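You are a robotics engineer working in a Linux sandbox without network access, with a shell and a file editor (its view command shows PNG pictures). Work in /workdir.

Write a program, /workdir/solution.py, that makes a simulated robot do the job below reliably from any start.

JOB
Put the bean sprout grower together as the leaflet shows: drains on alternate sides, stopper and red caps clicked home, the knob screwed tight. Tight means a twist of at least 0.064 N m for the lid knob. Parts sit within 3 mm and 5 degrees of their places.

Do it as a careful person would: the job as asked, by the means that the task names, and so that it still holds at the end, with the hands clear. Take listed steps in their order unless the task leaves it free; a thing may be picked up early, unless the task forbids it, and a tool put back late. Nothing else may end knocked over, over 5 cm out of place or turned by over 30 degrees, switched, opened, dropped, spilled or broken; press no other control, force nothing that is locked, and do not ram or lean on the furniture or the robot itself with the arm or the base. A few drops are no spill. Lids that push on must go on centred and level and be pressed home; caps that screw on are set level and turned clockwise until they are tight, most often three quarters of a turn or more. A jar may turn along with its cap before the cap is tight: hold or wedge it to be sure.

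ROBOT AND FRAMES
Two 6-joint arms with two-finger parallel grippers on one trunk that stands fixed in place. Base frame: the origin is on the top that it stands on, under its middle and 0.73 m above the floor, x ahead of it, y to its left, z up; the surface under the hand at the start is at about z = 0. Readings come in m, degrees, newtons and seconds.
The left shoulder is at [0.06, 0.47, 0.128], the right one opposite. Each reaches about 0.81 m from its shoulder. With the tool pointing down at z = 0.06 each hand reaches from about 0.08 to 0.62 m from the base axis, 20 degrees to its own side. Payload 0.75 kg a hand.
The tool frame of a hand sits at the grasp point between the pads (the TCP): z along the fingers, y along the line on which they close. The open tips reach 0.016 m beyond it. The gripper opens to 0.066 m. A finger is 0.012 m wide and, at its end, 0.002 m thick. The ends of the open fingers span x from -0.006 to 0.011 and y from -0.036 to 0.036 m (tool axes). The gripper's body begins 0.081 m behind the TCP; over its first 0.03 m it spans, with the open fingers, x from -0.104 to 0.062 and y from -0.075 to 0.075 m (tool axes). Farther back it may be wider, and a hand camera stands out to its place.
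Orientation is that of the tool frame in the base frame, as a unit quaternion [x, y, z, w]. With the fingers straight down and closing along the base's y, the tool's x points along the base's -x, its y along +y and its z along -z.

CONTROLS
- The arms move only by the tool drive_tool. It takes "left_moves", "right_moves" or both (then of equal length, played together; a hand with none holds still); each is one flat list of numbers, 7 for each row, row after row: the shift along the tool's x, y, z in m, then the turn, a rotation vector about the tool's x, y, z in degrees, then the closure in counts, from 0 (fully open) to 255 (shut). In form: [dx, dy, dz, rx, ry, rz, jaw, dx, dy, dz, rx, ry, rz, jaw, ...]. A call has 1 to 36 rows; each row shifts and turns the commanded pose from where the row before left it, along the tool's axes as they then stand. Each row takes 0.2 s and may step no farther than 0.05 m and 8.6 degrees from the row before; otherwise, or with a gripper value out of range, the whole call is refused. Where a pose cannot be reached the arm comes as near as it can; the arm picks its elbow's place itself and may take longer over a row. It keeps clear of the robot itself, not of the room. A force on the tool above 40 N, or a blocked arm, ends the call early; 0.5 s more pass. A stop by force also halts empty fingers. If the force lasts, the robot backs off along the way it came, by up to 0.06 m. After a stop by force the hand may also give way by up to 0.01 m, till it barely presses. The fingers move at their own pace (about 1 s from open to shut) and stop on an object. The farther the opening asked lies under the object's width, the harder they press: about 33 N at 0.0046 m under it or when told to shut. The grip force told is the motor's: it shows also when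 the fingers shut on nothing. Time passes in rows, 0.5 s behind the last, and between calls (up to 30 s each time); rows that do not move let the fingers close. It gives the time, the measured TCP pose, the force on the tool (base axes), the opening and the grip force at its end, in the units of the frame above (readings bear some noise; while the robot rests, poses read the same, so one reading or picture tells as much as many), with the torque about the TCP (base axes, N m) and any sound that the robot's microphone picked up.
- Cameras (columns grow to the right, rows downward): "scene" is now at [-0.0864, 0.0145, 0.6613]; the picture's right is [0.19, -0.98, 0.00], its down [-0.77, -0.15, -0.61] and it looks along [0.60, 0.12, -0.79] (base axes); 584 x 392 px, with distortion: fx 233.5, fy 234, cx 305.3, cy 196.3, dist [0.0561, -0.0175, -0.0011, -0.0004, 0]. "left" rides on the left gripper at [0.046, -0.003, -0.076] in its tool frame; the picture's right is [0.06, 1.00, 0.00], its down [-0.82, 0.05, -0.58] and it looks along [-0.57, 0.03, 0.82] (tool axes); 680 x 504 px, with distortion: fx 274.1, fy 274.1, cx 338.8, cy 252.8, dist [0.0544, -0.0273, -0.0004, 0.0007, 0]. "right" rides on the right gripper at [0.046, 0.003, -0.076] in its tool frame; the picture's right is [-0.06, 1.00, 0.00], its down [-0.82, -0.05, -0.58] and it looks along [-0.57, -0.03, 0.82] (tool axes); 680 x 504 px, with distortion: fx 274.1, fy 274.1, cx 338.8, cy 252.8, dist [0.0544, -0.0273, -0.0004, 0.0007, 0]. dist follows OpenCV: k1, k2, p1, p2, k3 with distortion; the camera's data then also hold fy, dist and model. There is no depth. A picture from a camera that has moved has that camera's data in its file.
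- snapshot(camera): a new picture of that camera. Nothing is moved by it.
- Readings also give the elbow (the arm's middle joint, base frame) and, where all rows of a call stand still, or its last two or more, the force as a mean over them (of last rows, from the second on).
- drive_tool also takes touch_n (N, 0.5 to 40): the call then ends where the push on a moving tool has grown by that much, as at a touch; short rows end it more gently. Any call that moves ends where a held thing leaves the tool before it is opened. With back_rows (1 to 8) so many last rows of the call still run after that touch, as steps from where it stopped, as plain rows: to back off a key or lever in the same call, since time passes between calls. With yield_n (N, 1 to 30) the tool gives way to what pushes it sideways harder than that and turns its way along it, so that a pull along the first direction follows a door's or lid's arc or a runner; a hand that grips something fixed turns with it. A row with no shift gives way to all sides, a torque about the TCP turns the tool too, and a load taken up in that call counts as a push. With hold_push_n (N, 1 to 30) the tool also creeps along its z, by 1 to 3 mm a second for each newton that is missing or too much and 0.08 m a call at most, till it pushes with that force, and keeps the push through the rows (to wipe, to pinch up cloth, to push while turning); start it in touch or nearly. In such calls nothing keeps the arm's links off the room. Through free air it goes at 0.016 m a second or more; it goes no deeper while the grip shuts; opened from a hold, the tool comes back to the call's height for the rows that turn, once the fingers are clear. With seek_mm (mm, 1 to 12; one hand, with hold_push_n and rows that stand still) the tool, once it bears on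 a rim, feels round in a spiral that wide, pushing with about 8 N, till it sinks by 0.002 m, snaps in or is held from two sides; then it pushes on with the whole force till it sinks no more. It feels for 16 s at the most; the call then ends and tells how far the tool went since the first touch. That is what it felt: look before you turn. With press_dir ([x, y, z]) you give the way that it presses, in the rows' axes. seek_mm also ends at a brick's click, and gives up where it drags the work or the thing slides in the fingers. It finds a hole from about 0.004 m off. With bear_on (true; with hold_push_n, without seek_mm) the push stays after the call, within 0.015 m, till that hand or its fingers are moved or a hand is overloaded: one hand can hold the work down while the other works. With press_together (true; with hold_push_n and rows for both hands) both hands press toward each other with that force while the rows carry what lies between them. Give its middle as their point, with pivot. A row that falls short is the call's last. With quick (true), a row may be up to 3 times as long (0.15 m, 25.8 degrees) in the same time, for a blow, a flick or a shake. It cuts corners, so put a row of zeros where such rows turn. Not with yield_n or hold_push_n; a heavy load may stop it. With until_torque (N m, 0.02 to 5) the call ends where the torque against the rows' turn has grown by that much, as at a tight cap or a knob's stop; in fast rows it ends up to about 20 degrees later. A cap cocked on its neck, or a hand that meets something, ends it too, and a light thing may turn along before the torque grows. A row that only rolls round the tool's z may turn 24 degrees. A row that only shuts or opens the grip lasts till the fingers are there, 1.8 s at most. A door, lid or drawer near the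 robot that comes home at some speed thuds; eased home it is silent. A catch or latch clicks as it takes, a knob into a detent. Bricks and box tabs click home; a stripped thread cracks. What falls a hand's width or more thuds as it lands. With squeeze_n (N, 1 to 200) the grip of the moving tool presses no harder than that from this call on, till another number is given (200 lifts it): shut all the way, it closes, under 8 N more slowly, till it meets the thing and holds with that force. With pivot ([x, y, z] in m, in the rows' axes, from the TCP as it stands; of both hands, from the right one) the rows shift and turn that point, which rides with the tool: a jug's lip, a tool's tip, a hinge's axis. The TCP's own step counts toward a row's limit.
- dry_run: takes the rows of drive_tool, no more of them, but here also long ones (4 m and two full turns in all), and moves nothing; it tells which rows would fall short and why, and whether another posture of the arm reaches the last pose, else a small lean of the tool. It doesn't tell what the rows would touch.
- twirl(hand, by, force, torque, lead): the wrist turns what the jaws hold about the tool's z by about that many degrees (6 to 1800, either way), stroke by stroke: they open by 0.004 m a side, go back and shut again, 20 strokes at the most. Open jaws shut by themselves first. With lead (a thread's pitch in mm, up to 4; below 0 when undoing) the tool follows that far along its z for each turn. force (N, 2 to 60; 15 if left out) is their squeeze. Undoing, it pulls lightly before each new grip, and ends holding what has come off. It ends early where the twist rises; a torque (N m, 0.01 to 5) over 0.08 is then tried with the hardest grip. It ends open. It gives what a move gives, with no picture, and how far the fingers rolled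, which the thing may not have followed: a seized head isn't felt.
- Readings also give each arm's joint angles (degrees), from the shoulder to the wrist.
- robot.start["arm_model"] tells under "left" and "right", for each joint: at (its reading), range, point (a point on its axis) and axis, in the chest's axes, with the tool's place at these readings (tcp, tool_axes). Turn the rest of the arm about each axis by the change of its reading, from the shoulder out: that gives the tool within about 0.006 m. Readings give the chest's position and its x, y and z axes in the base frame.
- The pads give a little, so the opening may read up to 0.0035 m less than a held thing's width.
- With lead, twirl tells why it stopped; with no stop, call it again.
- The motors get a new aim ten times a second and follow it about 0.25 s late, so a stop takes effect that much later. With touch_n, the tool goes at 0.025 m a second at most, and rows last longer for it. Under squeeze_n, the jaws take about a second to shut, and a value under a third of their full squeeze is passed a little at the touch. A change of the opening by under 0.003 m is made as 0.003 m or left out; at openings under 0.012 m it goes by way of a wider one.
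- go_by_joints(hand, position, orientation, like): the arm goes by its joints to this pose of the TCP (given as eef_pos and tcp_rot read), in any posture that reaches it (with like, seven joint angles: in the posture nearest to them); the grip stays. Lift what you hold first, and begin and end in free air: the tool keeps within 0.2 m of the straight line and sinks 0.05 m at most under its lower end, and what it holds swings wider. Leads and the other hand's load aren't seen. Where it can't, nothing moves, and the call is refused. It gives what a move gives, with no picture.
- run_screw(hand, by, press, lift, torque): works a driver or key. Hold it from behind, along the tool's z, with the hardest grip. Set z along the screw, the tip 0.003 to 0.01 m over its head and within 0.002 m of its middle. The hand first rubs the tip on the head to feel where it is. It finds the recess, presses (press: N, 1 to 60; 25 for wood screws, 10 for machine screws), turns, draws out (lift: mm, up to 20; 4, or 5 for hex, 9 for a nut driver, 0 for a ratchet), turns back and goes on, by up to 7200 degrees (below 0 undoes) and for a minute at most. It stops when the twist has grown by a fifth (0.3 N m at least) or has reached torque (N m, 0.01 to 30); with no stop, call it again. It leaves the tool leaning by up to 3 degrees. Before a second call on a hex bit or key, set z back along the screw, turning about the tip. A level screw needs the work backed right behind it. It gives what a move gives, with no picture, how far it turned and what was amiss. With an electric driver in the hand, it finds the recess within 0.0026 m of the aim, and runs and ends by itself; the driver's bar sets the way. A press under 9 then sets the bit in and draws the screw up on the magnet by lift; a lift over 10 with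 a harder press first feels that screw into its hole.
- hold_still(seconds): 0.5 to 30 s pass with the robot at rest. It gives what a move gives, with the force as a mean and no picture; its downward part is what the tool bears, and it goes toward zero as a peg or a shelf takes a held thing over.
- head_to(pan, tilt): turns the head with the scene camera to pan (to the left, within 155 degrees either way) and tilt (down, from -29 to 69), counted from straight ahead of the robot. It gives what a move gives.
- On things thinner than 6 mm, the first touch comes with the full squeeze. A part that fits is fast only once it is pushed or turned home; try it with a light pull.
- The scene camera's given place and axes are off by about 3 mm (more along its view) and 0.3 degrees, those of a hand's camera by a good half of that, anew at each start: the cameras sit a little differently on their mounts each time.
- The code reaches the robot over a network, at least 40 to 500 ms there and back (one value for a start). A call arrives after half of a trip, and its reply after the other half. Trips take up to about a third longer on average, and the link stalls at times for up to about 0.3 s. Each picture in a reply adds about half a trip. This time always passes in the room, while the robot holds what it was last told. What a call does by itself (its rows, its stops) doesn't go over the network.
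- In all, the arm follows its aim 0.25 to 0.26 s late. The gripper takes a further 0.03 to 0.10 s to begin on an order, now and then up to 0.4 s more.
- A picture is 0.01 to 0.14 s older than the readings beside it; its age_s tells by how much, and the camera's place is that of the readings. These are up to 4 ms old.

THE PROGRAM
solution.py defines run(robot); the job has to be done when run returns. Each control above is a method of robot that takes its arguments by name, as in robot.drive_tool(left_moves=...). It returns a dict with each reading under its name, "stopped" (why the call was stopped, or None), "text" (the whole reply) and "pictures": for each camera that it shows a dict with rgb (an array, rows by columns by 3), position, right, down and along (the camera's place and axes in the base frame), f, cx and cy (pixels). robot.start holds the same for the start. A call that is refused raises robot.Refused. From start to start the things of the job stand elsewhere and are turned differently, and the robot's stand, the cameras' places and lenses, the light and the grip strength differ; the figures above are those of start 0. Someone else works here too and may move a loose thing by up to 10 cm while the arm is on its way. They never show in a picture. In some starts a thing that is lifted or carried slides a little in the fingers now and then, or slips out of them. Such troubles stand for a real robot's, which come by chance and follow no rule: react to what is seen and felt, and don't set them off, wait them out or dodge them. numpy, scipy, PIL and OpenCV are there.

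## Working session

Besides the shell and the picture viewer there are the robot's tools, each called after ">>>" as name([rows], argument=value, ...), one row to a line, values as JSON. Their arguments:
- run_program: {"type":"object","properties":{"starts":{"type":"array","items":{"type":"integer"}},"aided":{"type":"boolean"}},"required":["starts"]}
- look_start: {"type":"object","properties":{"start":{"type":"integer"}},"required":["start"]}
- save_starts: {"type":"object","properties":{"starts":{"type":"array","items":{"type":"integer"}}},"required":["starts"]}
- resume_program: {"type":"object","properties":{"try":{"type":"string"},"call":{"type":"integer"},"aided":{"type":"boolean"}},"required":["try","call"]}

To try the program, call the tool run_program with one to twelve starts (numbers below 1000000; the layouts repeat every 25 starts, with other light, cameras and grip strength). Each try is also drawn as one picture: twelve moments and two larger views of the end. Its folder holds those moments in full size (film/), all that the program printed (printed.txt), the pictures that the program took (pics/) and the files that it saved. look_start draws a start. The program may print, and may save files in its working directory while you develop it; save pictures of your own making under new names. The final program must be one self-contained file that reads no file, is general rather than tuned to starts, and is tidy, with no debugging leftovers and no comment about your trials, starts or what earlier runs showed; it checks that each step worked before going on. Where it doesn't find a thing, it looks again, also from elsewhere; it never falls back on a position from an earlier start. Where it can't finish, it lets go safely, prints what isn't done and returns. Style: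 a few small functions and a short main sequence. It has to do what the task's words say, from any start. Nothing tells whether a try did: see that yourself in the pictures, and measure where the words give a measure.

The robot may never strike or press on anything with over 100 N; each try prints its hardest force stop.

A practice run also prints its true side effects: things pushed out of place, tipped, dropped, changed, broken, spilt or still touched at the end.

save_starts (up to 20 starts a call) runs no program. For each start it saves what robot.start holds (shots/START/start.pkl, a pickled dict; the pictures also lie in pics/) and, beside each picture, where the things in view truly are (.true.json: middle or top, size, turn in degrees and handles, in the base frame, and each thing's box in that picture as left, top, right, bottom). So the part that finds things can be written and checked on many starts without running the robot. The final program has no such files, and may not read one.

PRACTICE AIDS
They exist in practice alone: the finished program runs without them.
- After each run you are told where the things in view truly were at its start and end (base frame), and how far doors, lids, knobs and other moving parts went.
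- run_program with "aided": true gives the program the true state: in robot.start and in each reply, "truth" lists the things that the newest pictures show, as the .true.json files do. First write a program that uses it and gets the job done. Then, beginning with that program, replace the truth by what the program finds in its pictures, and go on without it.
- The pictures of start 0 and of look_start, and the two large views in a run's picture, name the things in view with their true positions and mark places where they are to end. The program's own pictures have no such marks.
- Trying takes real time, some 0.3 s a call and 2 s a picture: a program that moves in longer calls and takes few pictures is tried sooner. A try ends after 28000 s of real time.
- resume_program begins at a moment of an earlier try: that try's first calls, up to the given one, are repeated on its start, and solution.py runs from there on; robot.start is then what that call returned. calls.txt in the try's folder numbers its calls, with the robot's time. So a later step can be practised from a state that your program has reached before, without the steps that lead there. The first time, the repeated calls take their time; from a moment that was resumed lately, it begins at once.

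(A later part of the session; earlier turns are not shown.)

```bash
cd /workdir; cat src/a_geometry.py src/b_shapes.py src/d_kinematics.py
```

```text
"""Puts the bean sprout grower together. Lengths are in mm and angles in degrees."""
import contextlib
import itertools

import cv2
import numpy as np
from scipy.optimize import least_squares
from scipy.spatial.transform import Rotation

inv, norm = np.linalg.inv, np.linalg.norm


# ---------------------------------------------------------------- poses

def pose(x=0.0, y=0.0, z=0.0, rx=0.0, ry=0.0, rz=0.0):
    """The 4 x 4 matrix of a shift and a rotation vector."""
    T = np.eye(4)
    T[:3, :3] = cv2.Rodrigues(np.radians([rx, ry, rz]))[0]
    T[:3, 3] = x, y, z
    return T


def vector(T):
    """The shift and the rotation vector of a pose."""
    return np.r_[T[:3, 3], Rotation.from_matrix(T[:3, :3]).as_rotvec(degrees=True)]


def carry(T, points):
    return points @ T[:3, :3].T + T[:3, 3]


def carry_balls(T, balls):
    return np.c_[carry(T, balls[:, :3]), balls[:, 3]]


def yaw_of(T):
    return np.degrees(np.arctan2(T[1, 0] - T[0, 1], T[0, 0] + T[1, 1]))


def tilt_of(T):
    return np.degrees(np.arccos(np.clip(T[2, 2], -1, 1)))


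def level(T, z=0.0):
    """The pose set upright at a height."""
    return pose(T[0, 3], T[1, 3], z, rz=yaw_of(T))


def facing(T):
    """A square part's pose, counted so that its x points to the robot's right."""
    return T @ pose(rz=90 * round((-90 - yaw_of(T)) / 90))


def apart(A, B):
    """The distance of two poses over the table."""
    return norm(A[:2, 3] - B[:2, 3])


def wrap(angle, period=360):
    return (angle + period / 2) % period - period / 2


# ---------------------------------------------------------------- shapes

class Sweep:
    """A profile of (offset, height) corners, swept round a rounded rectangle."""

    def __init__(self, half, radius, profile, centre=(0, 0)):
        self.core = np.ones(2) * half - radius
        self.radius, self.centre = radius, np.array(centre, float)
        self.profile = np.array(profile, float)
        step = np.diff(self.profile, axis=0)
        self.faces = np.c_[step[:, 1], -step[:, 0]] / norm(step, axis=1)[:, None]

    def offset(self, P):
        d = abs(P[..., :2] - self.centre) - self.core
        return norm(np.maximum(d, 0), axis=-1) + np.minimum(d.max(-1), 0) - self.radius

    def distance(self, P):
        """How far points are from it; all that lies under its walls counts as solid."""
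        offset, top = self.offset(P), self.profile[:, 1].max()
        if self.profile[-1, 1] < top:
            offset = np.maximum(offset, self.profile[-2, 0] - offset)
        d = np.stack([offset, P[..., 2] - top], -1)
        return norm(np.maximum(d, 0), axis=-1) + np.minimum(d.max(-1), 0)

    def inside(self, P):
        offset = self.offset(P)
        hit = np.zeros(offset.shape, bool)
        for (o0, z0), (o1, z1) in zip(self.profile, self.profile[1:]):
            if z0 != z1:
                t = (P[..., 2] - z0) / (z1 - z0)
                hit ^= (t >= 0) & (t < 1) & (offset < o0 + t * (o1 - o0))
        return hit

    def outline(self):
        """Points of the rectangle's core and the outward normals there."""
        points, normals = [], []
        for k in range(4):
            out = np.array([np.cos(k * np.pi / 2), np.sin(k * np.pi / 2)])
            along = np.array([-out[1], out[0]])
            reach, length = self.core[k % 2], self.core[1 - k % 2]
            count = int(length / 2.2)
            for t in (np.arange(count) + 0.5) / max(count, 1) * 2 - 1:
                points.append(out * reach + along * length * t)
                normals.append(out)
            count = min(int(self.radius), 4) if length else min(int(2 * self.radius), 14)
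            for a in (np.arange(count) + 0.5) / max(count, 1) * np.pi / 2:
                points.append(out * reach + along * length)
                normals.append(out * np.cos(a) + along * np.sin(a))
        return np.array(points) + self.centre, np.array(normals)

    def rings(self):
        """For each convex corner of the profile: its points and the normals of both faces."""
        core, out = self.outline()
        ones = np.ones(len(core))
        for (offset, z), a, b in zip(self.profile[1:], self.faces, self.faces[1:]):
            if a[0] * b[1] - a[1] * b[0] > 0:
                yield (np.c_[core + out * (self.radius + offset), z * ones],
                       np.c_[out * a[0], a[1] * ones], np.c_[out * b[0], b[1] * ones],
                       np.c_[-out[:, 1], out[:, 0], 0 * ones],
                       ones * (min(a[0], b[0]) >= 0))

    def flanks(self, eye):
        """The upright outlines of the rounded corners as seen from the eye."""
        walls = [(a, b) for a, b in zip(self.profile, self.profile[1:])
                 if a[0] == b[0] and b[1] > a[1] + 2]
        for signs in itertools.product((-1, 1), repeat=2):
            axis = self.centre + self.core * signs
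            view = eye[:2] - axis
            for ((offset, z0), (_, z1)), side in itertools.product(walls, (-1, 1)):
                radius = self.radius + offset
                angle = np.arctan2(view[1], view[0]) + side * np.arccos(min(1, radius / norm(view)))
                out = np.array([np.cos(angle), np.sin(angle)])
                if norm(view) > 1.3 * radius and min(out * signs) > 0:
                    for z in np.linspace(z0, z1, 4 + int((z1 - z0) / 4))[1:-1]:
                        yield (*(axis + out * radius), z, 0, 0, 1, *-out, 0, 2)


class Shape:
    """A kind of part, with its origin under its middle and its x toward the drain or notch."""

    def __init__(self, name, colour, half, height, sweeps, handle=(), hole=(), rim=9):
        self.name, self.colour, self.half, self.height = name, colour, half, height
        self.sweeps, self.handle, self.rim, self.round = sweeps, list(handle), rim, half < 20
        self.reach = np.hypot(1.42 * half, height) + 3
        self.waist = np.mean([sweep.profile[:, 1].max() for sweep in sweeps]) * 0.6
        rings = [np.concatenate(column) for column in zip(*(r for s in sweeps for r in s.rings()))]
        points, a, b = rings[:3]
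        free = ~self.inside(points + 0.5 * (a - b)) & ~self.inside(points + 0.5 * (b - a))
        holes = [(*ring, outer + 1) for sweep in hole for *ring, outer in sweep.rings()]
        rings = [[column[free] for column in rings]] + holes
        self.ring = [np.concatenate(column) for column in zip(*rings)]
        spread = [0] if self.round else np.linspace(20 - half, half - 20, 4)
        self.balls = np.array([(x, y, 18, 20) for x in spread for y in spread], float)

    def inside(self, P):
        return np.any([sweep.inside(P) for sweep in self.sweeps + self.handle], axis=0)

    def distance(self, P):
        return np.min([sweep.distance(P) for sweep in self.sweeps + self.handle], axis=0)

    def edges(self, eye):
        """Rows of point, tangent, way to the lit side and rank: 0 crease, 1 inner and 2 outer contour."""
        points, a, b, tangent, outer = self.ring
        view = (eye - points) / norm(eye - points, axis=1)[:, None]
        fa, fb = (a * view).sum(1), (b * view).sum(1)
        contour = fa * fb < 0
        crease = (np.minimum(fa, fb) > 0.15) & (a[:, 2] > 0.99) & (abs(b[:, 2]) < 0.01)
        inward = np.where(contour[:, None], -(a + b), -b)
        rows = np.c_[points, tangent, inward, (1 + outer) * contour][contour | crease]
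        flanks = [row for sweep in self.sweeps for row in sweep.flanks(eye)]
        return np.vstack([rows] + flanks)


def block(z0, z1, bevel=0.0):
    """The profile of a plain block, with a bevel round its top."""
    top = [(0, z1 - bevel), (-bevel, z1)] if bevel else [(0, z1)]
    return [(-1, z0), (0, z0)] + top + [(-bevel - 1, z1)]


def tray_shape(name, colour):
    shell = Sweep(62, 12, [(-4, 0), (-4, 7), (0, 7), (0, 44), (-3, 44), (-3, 8), (-4, 8)])
    return Shape(name, colour, 62, 44, [shell], rim=3)


PIPE_X, FLOOR, NESTING = 36.0, 8.0, 6.0
BASIN = Shape("basin", "cream", 68, 55, [
    Sweep(68, 18, [(-1, 0), (0, 0), (0, 55), (-8.7, 55), (-8.7, 12.6), (-10, 12.6)])],
    hole=[Sweep(9, 9, [(1, 12.6), (0, 12.6), (0, 3)])])
GREEN = tray_shape("green tray", "green")
BLUE = tray_shape("blue tray", "blue")
TRAYS = GREEN, BLUE
MESH = Shape("mesh", "white", 56, 24, [
    Sweep((39, 56), 0, block(0, 5.3), (-17, 0)),
    Sweep((17, 21.5), 0, block(0, 5.3), (39, 34.5)),
    Sweep((17, 21.5), 0, block(0, 5.3), (39, -34.5))], handle=[Sweep((18, 3.5), 0, block(5, 25))])
LID = Shape("lid", "green", 62, 36, [
    Sweep(62, 12, [(-4, 0), (-4, 6), (0, 6), (0, 10), (-2, 12), (-3, 12)])],
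    handle=[Sweep(13, 13, block(12, 25)), Sweep(5, 5, block(24, 37))])
CAP = Shape("cap", "red", 9, 24, [Sweep(9, 9, block(0, 24, 2.5))])
KNOB = Shape("knob", "wood", 15, 25, [Sweep(15, 15, block(0, 25, 3))])
STOPPER = Shape("stopper", "black", 14, 34, [
    Sweep(7, 7, block(0, 8.5)), Sweep(14, 14, block(8.5, 12)), Sweep(6.5, 6.5, block(12, 34, 1.5))], rim=0)


class Fingers:
    """The room that a hand's fingers and body take, in its tool frame, with a margin."""
    reach = 175

    def __init__(self, width):
        self.width = width

    def inside(self, P):
        depth, y = 17 - P[..., 2], abs(P[..., 1]) - self.width / 2
        body = (depth > 98) & (abs(P[..., 0] + 20) < 83) & (abs(P[..., 1]) < 75)
        return body | ((depth > 0) & (depth < 100) & (abs(P[..., 0]) < np.minimum(7 + 0.3 * depth, 26))
                       & (y > 0.08 * depth) & (y < 3.5 + 0.45 * depth))


# ---------------------------------------------------------------- kinematics and calibration

SHOULDERS = {"left": np.array([60, 470, 128.0]), "right": np.array([60, -470, 128.0])}
UPPER_ARM, FOREARM, HAND = np.array([60, 0, 300.0]), 300.0, 200.0
TOOL_AXES = np.array([[0, 0, 1.0], [0, 1, 0], [-1, 0, 0]])


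def spin(axis, angle):
    c, s = np.cos(np.radians(angle)), np.sin(np.radians(angle))
    i, j = (axis + 1) % 3, (axis + 2) % 3
    R = np.eye(3)
    R[i, i], R[i, j], R[j, i], R[j, j] = c, -s, s, c
    return R


def forward(side, joints):
    """The tool's pose at these joint angles."""
    R = spin(2, joints[0]) @ spin(1, joints[1])
    elbow = SHOULDERS[side] + R @ UPPER_ARM
    R = R @ spin(1, joints[2] - 90)
    wrist = elbow + FOREARM * R[:, 0]
    R = R @ spin(0, joints[3]) @ spin(1, joints[4]) @ spin(0, joints[5])
    T = np.eye(4)
    T[:3, :3], T[:3, 3] = R @ TOOL_AXES, wrist + HAND * R[:, 0]
    return T


def backward(side, T):
    """The joint angles, with the elbow up, that bring the tool to a pose or as near as can be."""
    w = T[:3, 3] - HAND * T[:3, 2] - SHOULDERS[side]
    upper, span, crook = norm(UPPER_ARM), norm(w), np.arctan2(UPPER_ARM[0], UPPER_ARM[2])
    lift = np.arccos(np.clip((upper ** 2 + span ** 2 - FOREARM ** 2) / (2 * upper * span), -1, 1))
    bend = np.arccos(np.clip((upper ** 2 + FOREARM ** 2 - span ** 2) / (2 * upper * FOREARM), -1, 1))
    waist, shoulder, elbow = np.degrees([np.arctan2(w[1], w[0]),
                                         np.arctan2(norm(w[:2]), w[2]) - lift - crook,
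                                         np.pi - bend + crook])
    M = (spin(2, waist) @ spin(1, shoulder + elbow - 90)).T @ T[:3, :3] @ TOOL_AXES.T
    wrist = np.arctan2(M[1, 0], -M[2, 0]), np.arccos(np.clip(M[0, 0], -1, 1)), np.arctan2(M[0, 1], M[0, 2])
    return np.r_[waist, shoulder, elbow, np.degrees(wrist)]


def tool_reading(reply, side):
    T = pose(*np.multiply(reply[side + "_eef_pos"], 1000))
    T[:3, :3] = Rotation.from_quat(reply[side + "_tcp_rot"]).as_matrix()
    return T


class Camera:
    """The scene camera, which truly sits a little off its given place."""
    doubt = np.array([4, 4, 6, 0.4, 0.4, 0.4])

    def __init__(self, robot, name):
        self.robot, self.name = robot, name
        self.gains = table_gains(robot.start["pictures"][name])
        self.errors = np.zeros(len(self.doubt))

    def true_place(self, given, errors):
        return given @ pose(*errors)

    def picture(self, shot=None):
        shot = shot or self.robot.snapshot(camera=self.name)["pictures"][self.name]
        return Picture(shot, self.true_place(camera_place(shot), self.errors), self.gains)


class HandCamera(Camera):
    """A hand's camera. Its errors are the arm's: of the joints, of the base and of the tool."""
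    doubt = np.array([3, 3, 3, 3, 3, 3, 6, 6, 6, 2, 2, 2, 0.2, 0.2, 0.2])

    def __init__(self, robot, name):
        super().__init__(robot, name)
        self.mount = inv(tool_reading(robot.start, name)) @ camera_place(robot.start["pictures"][name])

    def true_place(self, given, errors):
        joints = backward(self.name, given @ inv(self.mount)) + errors[:6]
        return pose(*errors[6:9]) @ forward(self.name, joints) @ pose(*errors[9:]) @ self.mount

    def true_tool(self, joints):
        """Where the fingers truly are when the joints read so."""
        return pose(*self.errors[6:9]) @ forward(self.name, joints + self.errors[:6])

    def joints_for(self, T):
        return backward(self.name, pose(*-self.errors[6:9]) @ T) - self.errors[:6]


class Part:
    """A part, its pose as last seen and the height of what it stands on."""

    def __init__(self, shape, T):
        self.shape, self.T, self.z = shape, T if shape is MESH else facing(T), 0.0
        self.home, self.drain_known, self.in_the_way, self.tried = self.T, False, False, []

    def gap(self, balls):
        """The gap between the part and the nearest of some balls, if that is near."""
        if (norm(balls[:, :3] - self.T[:3, 3], axis=1) - balls[:, 3]).min() > 2 * self.shape.half + 30:
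            return np.inf
        return (self.shape.distance(carry(inv(self.T), balls[:, :3])) - balls[:, 3]).min()


class Sighting:
    """A part on the table as one picture shows it, for the calibration."""

    def __init__(self, camera, picture, part, fit):
        self.camera, self.part, self.given = camera, part, camera_place(picture.shot)
        self.view = inv(picture.place) @ fit.T
        floor = np.diag([0.6, 0.6, 0.8, 0.5, 0.5, 0.25]) ** 2 * max(1, norm(self.view[:3, 3]) / 220) ** 2
        self.weight = inv(np.linalg.cholesky(4 * fit.cov + floor))


def calibrate(sightings):
    """Adjusts the cameras' errors and the parts' places on the table till the sightings agree."""
    cameras = list(dict.fromkeys(s.camera for s in sightings))
    parts = list(dict.fromkeys(s.part for s in sightings))
    starts = [c.errors for c in cameras] + [np.r_[p.T[:2, 3], yaw_of(p.T)] for p in parts]
    cuts = np.cumsum([len(values) for values in starts])[:-1]

    def misses(x):
        values = dict(zip(cameras + parts, np.split(x, cuts)))
        back = {p: inv(pose(*values[p][:2], rz=values[p][2])) for p in parts}
        places, out = {}, [values[c] / c.doubt for c in cameras]
        for s in sightings:
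            key = s.given.tobytes()
            if key not in places:
                places[key] = s.camera.true_place(s.given, values[s.camera])
            miss = s.weight @ vector(back[s.part] @ places[key] @ s.view)
            out.append(miss / (1 + miss @ miss / 16) ** 0.25)
        return np.concatenate(out)

    found = np.split(least_squares(misses, np.concatenate(starts), max_nfev=8, ftol=1e-3).x, cuts)
    for camera, errors in zip(cameras, found):
        camera.errors = errors
    for part, (x, y, yaw) in zip(parts, found[len(cameras):]):
        part.T = pose(x, y, rz=yaw)


def sight_parts(camera, picture, parts, spread, solids):
    """Sightings of the square parts, in a picture whose place is in doubt by a spread."""
    square = [p for p in parts if not p.shape.round]
    move = align(picture, [(p.shape, p.T) for p in square], picture.place, np.array(spread), solids)
    picture.place = inv(move) @ picture.place
    solids = [(shape, inv(move) @ T) for shape, T in solids]
    for part in square:
        others = solids + [(p.shape, p.T) for p in square if p is not part]
        fit = locate(picture, part.shape, part.T, (4, 4, 4, 2, 2, 2), others)
        down = picture.place[2, 3] / norm((picture.place - part.T)[:3, 3])
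        if fit.share > 0.7 and fit.count > 50 and down > 0.45:
            yield Sighting(camera, picture, part, fit)
```

```bash
cd /workdir; cat src/e_arm.py src/f_bench.py
```

```text
# ---------------------------------------------------------------- arms

OPEN = 66.0
TIGHT = 0.12  # N m
SHOULDER, WRIST = np.eye(6)[1], np.eye(6)[3:]
DOWN = pose(ry=180)
JOINT_LIMITS = np.array([[-170, -95, 30, -140, 15, -168], [170, 66, 165, 140, 118, 168]])


def hand_spheres(width):
    """Balls (x, y, z, radius) in the tool frame that fill a hand."""
    fingers = [(2, side * (width / 2 + y), z, r) for side in (-1, 1)
               for y, z, r in ((0, 10, 6), (3, -4, 10), (7, -28, 17), (10, -56, 26))]
    return np.array(fingers + [(-6, -48, -102, 33), (-6, 48, -102, 33), (-6, 0, -102, 33), (48, 0, -90, 17),
                               (-55, 0, -118, 36), (-90, 0, -118, 36), (0, 0, -155, 45), (0, 0, -210, 50)])


class Trouble(Exception):
    """A step has not worked, and may be tried again."""


class Stopped(Trouble):
    """A move has ended early."""

    def __init__(self, message, reason):
        super().__init__(message)
        self.reason = reason


class Unreachable(Trouble):
    """No hand can both take a part and put it in its place."""


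class Stuck(Exception):
    """The job cannot be finished."""


class Arm:
    """An arm that is led in true poses, making up for the friction in its joints.

    A joint stays put while its command lies within a band round its reading, so each is
    commanded to the edge of that band in the way it is to go. The bands are learnt as it moves."""

    def __init__(self, robot, side):
        self.robot, self.side, self.camera = robot, side, HandCamera(robot, side)
        self.band = np.array([[-0.15, -1.2, -0.5, -0.05, -0.9, -0.3], [0.2, 0.4, 0.5, 0.2, -0.5, 0.1]])
        self.opening, self.load, self.grip, self.snapped = OPEN, None, None, False
        self.read(robot.start)
        self.command = backward(side, pose(*tool_reading(robot.start, side)[:3, 3]) @ DOWN)

    def read(self, reply):
        self.joints = backward(self.side, tool_reading(reply, self.side))
        self.width = reply[self.side + "_grip_width"] * 1000
        self.snapped |= "snap" in reply["text"]
        return reply

    @property
    def tool(self):
        return self.camera.true_tool(self.joints)

    def fingers(self):
        return Fingers(self.width), self.tool

    def spheres(self, joints, width=None):
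        """The hand and the forearm at these joint angles, as balls in the base frame."""
        T, balls = self.camera.true_tool(joints), hand_spheres(self.opening if width is None else width)
        elbow = SHOULDERS[self.side] + spin(2, joints[0]) @ spin(1, joints[1]) @ UPPER_ARM
        forearm = np.linspace(T[:3, 3] - HAND * T[:3, 2], elbow, 6)[1:]
        return np.r_[carry_balls(T, balls), np.c_[forearm, np.full(5, 40)]]

    def loaded(self, joints):
        """The arm's balls together with some for the part that it holds."""
        if self.load is None:
            return self.spheres(joints)
        return np.r_[self.spheres(joints), carry_balls(self.camera.true_tool(joints) @ self.grip, self.load.shape.balls)]

    def line(self, start, goal, step):
        """Joint angles along a straight line of the tool from one set of them to another."""
        a, b = self.camera.true_tool(start), self.camera.true_tool(goal)
        count = int(max(norm((a - b)[:3, 3]) / step, norm(vector(inv(a) @ b)[3:]) / 8,
                        abs(goal - start).max() / 8)) + 1
        path = []
        for t in np.arange(1, count + 1) / count:
            T = self.camera.true_tool(start + t * (goal - start))
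            T[:3, 3] = (a + t * (b - a))[:3, 3]
            path.append(np.clip(self.camera.joints_for(T), JOINT_LIMITS[0] - 5, JOINT_LIMITS[1] + 5))
        return path

    def send(self, commands, **options):
        """Plays commanded joint angles as rows."""
        jaw = float(np.clip((OPEN - self.opening) / OPEN * 255, 0, 255))
        rows = []
        for command in commands:
            step = inv(forward(self.side, self.command)) @ forward(self.side, command)
            shift, turn = np.split(vector(step), 2)
            count = int(max(norm(shift) / 49.5, norm(turn) / 8.5)) + 1
            for k in range(count):
                back = pose(0, 0, 0, *(-turn * k / count))[:3, :3]
                rows.append([*(back @ shift / count / 1000), *(turn / count), jaw])
            self.command = command
        for first in range(0, len(rows), 36):
            moves = {self.side + "_moves": np.ravel(rows[first:first + 36]).tolist()}
            reply = self.read(self.robot.drive_tool(**moves, **options))
            if reply["stopped"] or "out of reach" in reply["text"]:
                self.rest(reply)
                raise Stopped(f"the {self.side} arm has not got there", reply["stopped"] or "")
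        return reply

    def rest(self, reply):
        """Commands the arm to where it is, after a call that has left its command elsewhere."""
        T = forward(self.side, self.joints)
        self.command = self.joints
        if "pose is now the measured one" not in reply["text"]:
            with contextlib.suppress(self.robot.Refused):
                self.read(self.robot.go_by_joints(hand=self.side, position=(T[:3, 3] / 1000).tolist(),
                                                  orientation=Rotation.from_matrix(T[:3, :3]).as_quat().tolist()))

    def follow(self, path, learn=True, **options):
        """Leads the joints along a path."""
        at, way, lead = self.joints, np.zeros(6), self.command - self.joints
        commands = []
        for joints in path + path[-1:]:
            moving = abs(joints - at) > 0.06
            way = np.where(moving, np.sign(joints - at), way)
            lead = np.where(moving, np.where(way > 0, self.band[1], self.band[0]), lead)
            at = np.where(moving, joints, at)
            commands.append(at + lead)
        reply = self.send(commands, **options)
        if learn:
            short = (at - self.joints) * abs(way)
            self.band += 0.3 * np.clip(short, -0.6, 0.6) * np.array([way < 0, way > 0])
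        return reply

    def lead(self, poses, step, **options):
        """Moves the tool through poses along straight lines."""
        stops = [self.joints] + [self.camera.joints_for(T) for T in poses]
        return self.follow([joints for a, b in zip(stops, stops[1:]) for joints in self.line(a, b, step)], **options)

    def move(self, T, step=45, **options):
        return self.lead([T], step, **options)

    def settle(self, T, within=0.6, tries=5):
        """Moves till the readings put the tool at a pose."""
        for _ in range(tries):
            miss = vector(inv(T) @ self.tool)
            if norm(miss[:3]) < within and norm(miss[3:]) < 0.7 * within:
                return
            self.move(T, 20)

    def set_jaws(self, opening):
        """Opens or shuts the fingers, and waits till they are there or press on something."""
        self.opening = opening
        for _ in range(3):
            if self.send([self.command])[self.side + "_finger_force"] > 15 > opening or abs(self.width - opening) < 2.5:
                return

    def push(self, depth):
        """Commands the tool deeper than before, so that it presses harder on what it stands on."""
        lead = self.camera.joints_for(pose(z=-depth) @ self.tool) - self.joints
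        return self.send([self.command + lead] * 2)

    def twist(self, angle, step):
        """Rolls the tool clockwise. True if what it holds has stopped it by the torque of a tight screw."""
        try:
            self.send([self.command + k * step * WRIST[2] for k in range(1, max(2, int(angle / step) + 1))],
                      until_torque=TIGHT)
        except Stopped as stop:
            return "torque" in stop.reason
        return False

    def ease(self):
        """Stops pressing."""
        return self.send([self.joints + self.band.mean(0)])

    def hold(self, part):
        """Notes how a part, as last seen, lies in the fingers."""
        self.load, self.grip = part, inv(self.tool) @ part.T

    @property
    def carried(self):
        """The pose of the part in the hand."""
        return self.tool @ self.grip

    def holding_at(self, T):
        """The tool pose that holds the load at a pose."""
        return T @ inv(self.grip)

    def swung(self, joints, z):
        """The joint angles after the shoulder alone has brought the load to a height."""
        for _ in range(3):
            at = (self.camera.true_tool(joints) @ self.grip)[:3, 3]
            joints = joints + SHOULDER * np.degrees((at[2] - z) / norm((at - SHOULDERS[self.side])[:2]))
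        return joints

    def landing(self, joints, goal):
        """How the load would miss a goal if the shoulder alone lowered it."""
        return vector(inv(goal) @ self.camera.true_tool(self.swung(joints, goal[2, 3])) @ self.grip)

    def poised(self, goal, gap):
        """The joint angles that hold the load a gap over a goal, a swing of the shoulder away."""
        return self.swung(self.camera.joints_for(self.holding_at(goal)), goal[2, 3] + gap)

    def aim(self, goal, gap, within):
        """Brings the load's landing onto a goal, by the wrist alone when little is left to do."""
        for _ in range(5):
            miss = self.landing(self.joints, goal)
            note("    aim", miss, "gap %.1f" % (self.carried[2, 3] - goal[2, 3]))
            if (abs(miss) < within).all():
                return
            if norm(miss[:2]) > 3.5 or (abs(miss[3:5]) > within[3:5]).any():
                self.follow(self.line(self.joints, self.poised(goal, gap + 2), 10))
            else:
                self.trim(goal, -miss * (abs(miss) > 0.6 * within))

    def trim(self, goal, change):
        """Shifts and turns the load's landing in the plane of a goal, by the wrist alone."""
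        miss, planar = self.landing(self.joints, goal), [0, 1, 5]
        slopes = np.transpose([self.landing(self.joints + turn, goal) - miss for turn in WRIST])
        self.follow([self.joints + np.linalg.solve(slopes[planar], change[planar]) @ WRIST])

    def sink(self, z):
        """Lowers the load by the shoulder alone, so that the other joints add no error."""
        goal = self.swung(self.joints, z)
        count = int(abs(self.carried[2, 3] - z) / 3) + 1
        return self.follow(list(np.linspace(self.joints, goal, count + 1)[1:]), learn=False)
# ---------------------------------------------------------------- the bench

KIT = {BASIN: 1, LID: 1, BLUE: 1, MESH: 3, GREEN: 3, STOPPER: 1, CAP: 4, KNOB: 1}
CLUTTER_HEIGHT = 275
TRUNK = np.array([(0, 0, z, 40.0) for z in range(20, 700, 40)])


class Bench:
    """The robot and what it knows of the parts."""

    def __init__(self, robot):
        self.robot, self.head = robot, Camera(robot, "scene")
        self.left, self.right = self.arms = Arm(robot, "left"), Arm(robot, "right")
        self.parts, self.sightings, self.overviews = [], [], [self.head.picture(robot.start["pictures"]["scene"])]
        self.clutter, self.stack, self.misses, self.random = [], [], [], np.random.default_rng(1)

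    def other(self, arm):
        return self.right if arm is self.left else self.left

    def nearest_arm(self, point):
        return min(self.arms, key=lambda arm: norm(SHOULDERS[arm.side] - point))

    def of(self, shape):
        return [part for part in self.parts if part.shape is shape]

    def loose(self, shape):
        """The parts of a kind still to be fitted; one that is in the way or askew on the stack comes first."""
        parts = [part for part in self.of(shape) if part not in self.stack]
        return [part for part in parts if part.z > 0 or part.in_the_way] or parts

    def solids(self, *but):
        return [(p.shape, p.T) for p in self.parts if p not in but] + [arm.fingers() for arm in self.arms]

    def map_clutter(self):
        """Marks, in each overview, what is neither table nor a part; wider, as its sides may look like table."""
        self.clutter = []
        for picture in self.overviews:
            r, g, b = cv2.split(picture.smooth)
            mask = np.uint8(~((r > 1.15 * g) & (r < 1.5 * g) & (b < 0.6 * r) & (b > 0.3 * r)))
            for part in self.parts:
                half, top = part.shape.half + 10, part.shape.height + 5
                corners = np.array(list(itertools.product((-half, half), (-half, half), (0, top))))
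                cv2.fillConvexPoly(mask, cv2.convexHull(np.int32(picture.pixels(carry(part.T, corners)))), 0)
            mask = cv2.morphologyEx(mask, cv2.MORPH_OPEN, np.ones((5, 5), np.uint8))
            mask = cv2.dilate(mask, np.ones((1, 21), np.uint8))
            self.clutter.append((picture, cv2.distanceTransform(1 - mask, cv2.DIST_L2, 3)))

    def clutter_gap(self, balls):
        """The gap between balls and clutter, which may be wherever a ball and its foot both show it."""
        gap = np.full(len(balls), -np.inf if self.clutter else np.inf)
        for (picture, distance), points in itertools.product(self.clutter, (balls[:, :3], balls[:, :3] * (1, 1, 0))):
            size = norm(points - picture.place[:3, 3], axis=1) / picture.shot["f"]
            gap = np.maximum(gap, sample(distance, picture.pixels(points)) * size - balls[:, 3])
        return gap

    def crowding(self, balls, ignore=(), others=None, berth=0):
        """A cost for how near balls come to the parts, to clutter and to other balls; the stack gets a berth."""
        centres, radii = balls[:, :3], balls[:, 3]
        gaps = [part.gap(balls) - berth * (part in self.stack) for part in self.parts if part not in ignore]
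        lows = centres[:, 2] - radii
        gaps.append(np.maximum(self.clutter_gap(balls) + 4, lows - CLUTTER_HEIGHT).min())
        gaps.append(lows[radii > 12].min(initial=99))
        robot = TRUNK if others is None else np.r_[TRUNK, others]
        gaps.append((norm(centres[:, None] - robot[:, :3], axis=2) - radii[:, None] - robot[:, 3]).min() - 15)
        return (np.maximum(12 - np.array(gaps), 0) ** 2).sum() / 30

    def hazard(self, arm, T, width=None, ignore=(), others=None):
        """A cost for holding the tool at a pose; over 10 is unfit."""
        joints = arm.camera.joints_for(T)
        margin = np.minimum(joints - JOINT_LIMITS[0], JOINT_LIMITS[1] - joints)
        if margin.min() < 0:
            return 1000.0
        return (np.maximum(14 - margin, 0) ** 2).sum() / 50 + self.crowding(arm.spheres(joints, width), ignore, others)

    def travel(self, arm, T, ignore=(), descent=0):
        """Goes to a pose by the first way that is clear, which may end in a slow descent."""
        above = lifted(arm, T, T[2, 3] + descent) if descent else T
        others, best = self.other(arm).spheres(self.other(arm).joints), None
        for via in detours(arm, above):
            stops = [arm.joints] + [arm.camera.joints_for(U) for U in via + [above]]
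            legs = [arm.line(a, b, 45) for a, b in zip(stops, stops[1:])]
            path = [joints for leg in legs for joints in leg + leg[-1:]]
            crowds = [self.crowding(arm.loaded(joints), ignore, others, 8) for joints in [arm.joints] + path]
            cost = sum(crowds[1:-2]) + len(path) / 4
            cost += np.maximum(abs(path - JOINT_LIMITS.mean(0)) - np.ptp(JOINT_LIMITS, axis=0) / 2, 0).sum()
            if best is None or cost < best[0]:
                best = cost, path, max(crowds) - max(crowds[0], crowds[-1])
            if cost < len(path) / 4 + 0.2:
                break
        cost, path, worst = best
        note("  travel", arm.side, len(path), "cost %.1f" % (cost - len(path) / 4), "%.1f" % worst)
        if worst > 12:
            raise Trouble(f"the {arm.side} arm has no clear way")
        return arm.follow(path + arm.line(path[-1], arm.camera.joints_for(T), 8) if descent else path[:-1])

    def look(self, arm, target, distance, slant=(0, 20), others=None, near=None, screens=()):
        """A hand's picture of a target from a distance, at a slant from straight above."""
        best = 25, None
        near = arm.joints if near is None else near
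        for _ in range(400):
            bearing, roll, pitch, pan, lean = self.random.uniform((-180, -180, 15, -15, slant[0]),
                                                                  (180, 180, 19, 15, slant[1]))
            aim = pose(ry=pitch) @ pose(rx=pan)
            eye = (pose(*target, rz=bearing) @ pose(ry=lean) @ pose(z=distance, rz=roll - bearing)
                   @ DOWN @ aim)
            T = eye @ pose(*-arm.camera.mount[:3, 3])
            cost = tilt_of(T @ DOWN) / 20 + abs(arm.camera.joints_for(T) - near).max() / 60
            if cost < best[0]:
                cost += 10 * hidden(target + 0.8 * GREEN.balls[:, :3] * (1.8, 1.8, 0), eye[:3, 3], screens).mean()
                best = min(best, (cost + self.hazard(arm, T, OPEN, others=others), T), key=lambda b: b[0])
        note("  look", arm.side, "%.1f" % best[0])
        if best[1] is None:
            raise Trouble(f"the {arm.side} hand has no clear place to look from")
        arm.opening = OPEN
        self.travel(arm, best[1])
        return arm.camera.picture()

    def park(self, arm):
        """Takes an arm out of the other's way and of the scene camera's view."""
        side = np.sign(SHOULDERS[arm.side][1])
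        T = pose(270, side * 350, 290, rz=-side * 45) @ DOWN
        if norm((arm.tool - T)[:3, 3]) > 40:
            self.travel(arm, T)

    def vacant(self, shape, T):
        """Whether no known part stands where one of this kind is seen."""
        return all(apart(T, p.T) > 0.85 * (shape.half + p.shape.half) for p in self.parts)

    def add(self, shape, fits):
        """Takes up the parts found that are still missing."""
        for fit in fits:
            if self.vacant(shape, fit.T) and len(self.of(shape)) < KIT[shape]:
                self.parts.append(Part(shape, level(fit.T)))

    def views(self, around):
        """Pictures of ever more of the table: near a place, from the head, then patch by patch."""
        spots = [np.array([x, y, 0]) for x in (400, 220) for y in (0, 170, -170, 340, -340)]
        for spot in [around, None] + sorted(spots, key=lambda spot: norm(spot - around)):
            arm = None if spot is None else self.nearest_arm(spot)
            with contextlib.suppress(Trouble):
                for idle in self.arms:
                    if idle is not arm:
                        self.park(idle)
                yield self.head.picture() if arm is None else self.look(arm, spot, 290, (0, 35))

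    def hunt(self, shape, around):
        """Takes up a part of this kind that stands where none is known."""
        for picture in self.views(around * (1, 1, 0)):
            for fit in search(picture, shape, self.solids()):
                if self.vacant(shape, fit.T) and sum(apart(fit.T, T) < 10 for T in self.misses) < 2:
                    note("  hunted", shape.name, vector(fit.T), "score %.2f" % fit.score)
                    return self.parts.append(Part(shape, level(fit.T)))
        raise Trouble(f"the {shape.name} is not to be seen")

    def overview(self):
        """Finds the large parts with the scene camera."""
        picture = self.head.picture()
        self.overviews.append(picture)
        for shape in KIT:
            if not shape.round:
                self.add(shape, search(picture, shape, []))
        self.sightings += sight_parts(self.head, picture, self.parts, (1, 1, 1, 0.1, 0.1, 0.1), [])
        self.map_clutter()

    def sight(self, arm, picture, spread):
        """Calibrates an arm by a picture of its camera."""
        self.sightings += sight_parts(arm.camera, picture, self.parts, spread, [arm.fingers()])
        calibrate(self.sightings)

    def survey(self):
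        self.robot.head_to(pan=0, tilt=58)
        for arm in self.arms:
            self.park(arm)
        self.overview()
        if not self.of(BASIN):
            self.hunt(BASIN, np.mean([arm.tool[:3, 3] for arm in self.arms], axis=0))
        basin, shots = self.of(BASIN)[0].T[:3, 3], []
        for arm in self.arms:
            nearest = sorted((p.T[:3, 3] for p in self.parts), key=lambda at: -at[1] * SHOULDERS[arm.side][1])
            own = np.mean(nearest[:5], axis=0)
            views = [(own, 300, (0, 20), -90), (basin + (110, 0, 0), 310, (0, 20), 0),
                     (basin + (0, 0, 30), 240, (35, 45), 90), (own, 250, (0, 20), 130)]
            for k, (target, distance, slant, roll) in enumerate(views):
                with contextlib.suppress(Trouble):
                    picture = self.look(arm, target, distance, slant, near=np.r_[arm.joints[:5], roll])
                    self.sight(arm, picture, (7, 7, 7, 3, 3, 3) if k < 3 else (4, 4, 4, 1, 1, 1))
                    shots.append((arm, picture.shot))
            self.park(arm)
        for shape in (STOPPER, CAP, KNOB):
            fits = []
            for arm, shot in shots:
                picture = arm.camera.picture(shot)
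                fingers = Fingers(OPEN), picture.place @ inv(arm.camera.mount)
                fits += search(picture, shape, self.solids() + [fingers])
            self.add(shape, sorted(fits, key=lambda fit: -fit.score * fit.count))
        self.map_clutter()


def lifted(arm, T, height):
    """A tool pose raised to a height, and drawn in as far as the arm's reach demands."""
    T = pose(z=height - T[2, 3]) @ T
    wrist = T[:3, 3] - HAND * T[:3, 2] - SHOULDERS[arm.side]
    room = np.sqrt(max(580 ** 2 - wrist[2] ** 2, 0))
    return pose(*(wrist[:2] * min(0, room / norm(wrist[:2]) - 1))) @ T


def detours(arm, T):
    """Lists of poses to pass on the way to a pose: none, ever higher ones, then some to the side."""
    yield []
    for rise in (0, 30, 60, 100, 150, 200):
        height = max(arm.tool[2, 3], T[2, 3]) + rise
        yield [lifted(arm, U, height) for U in (arm.tool, T) if U[2, 3] < height - 5]
    for rise, bearing in itertools.product((40, 120), range(0, 360, 45)):
        middle = arm.camera.true_tool((arm.joints + arm.camera.joints_for(T)) / 2)
        middle[:3, 3] = (arm.tool + T)[:3, 3] / 2 + spin(2, bearing) @ (130, 0, 0)
        yield [lifted(arm, middle, middle[2, 3] + rise)]
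```

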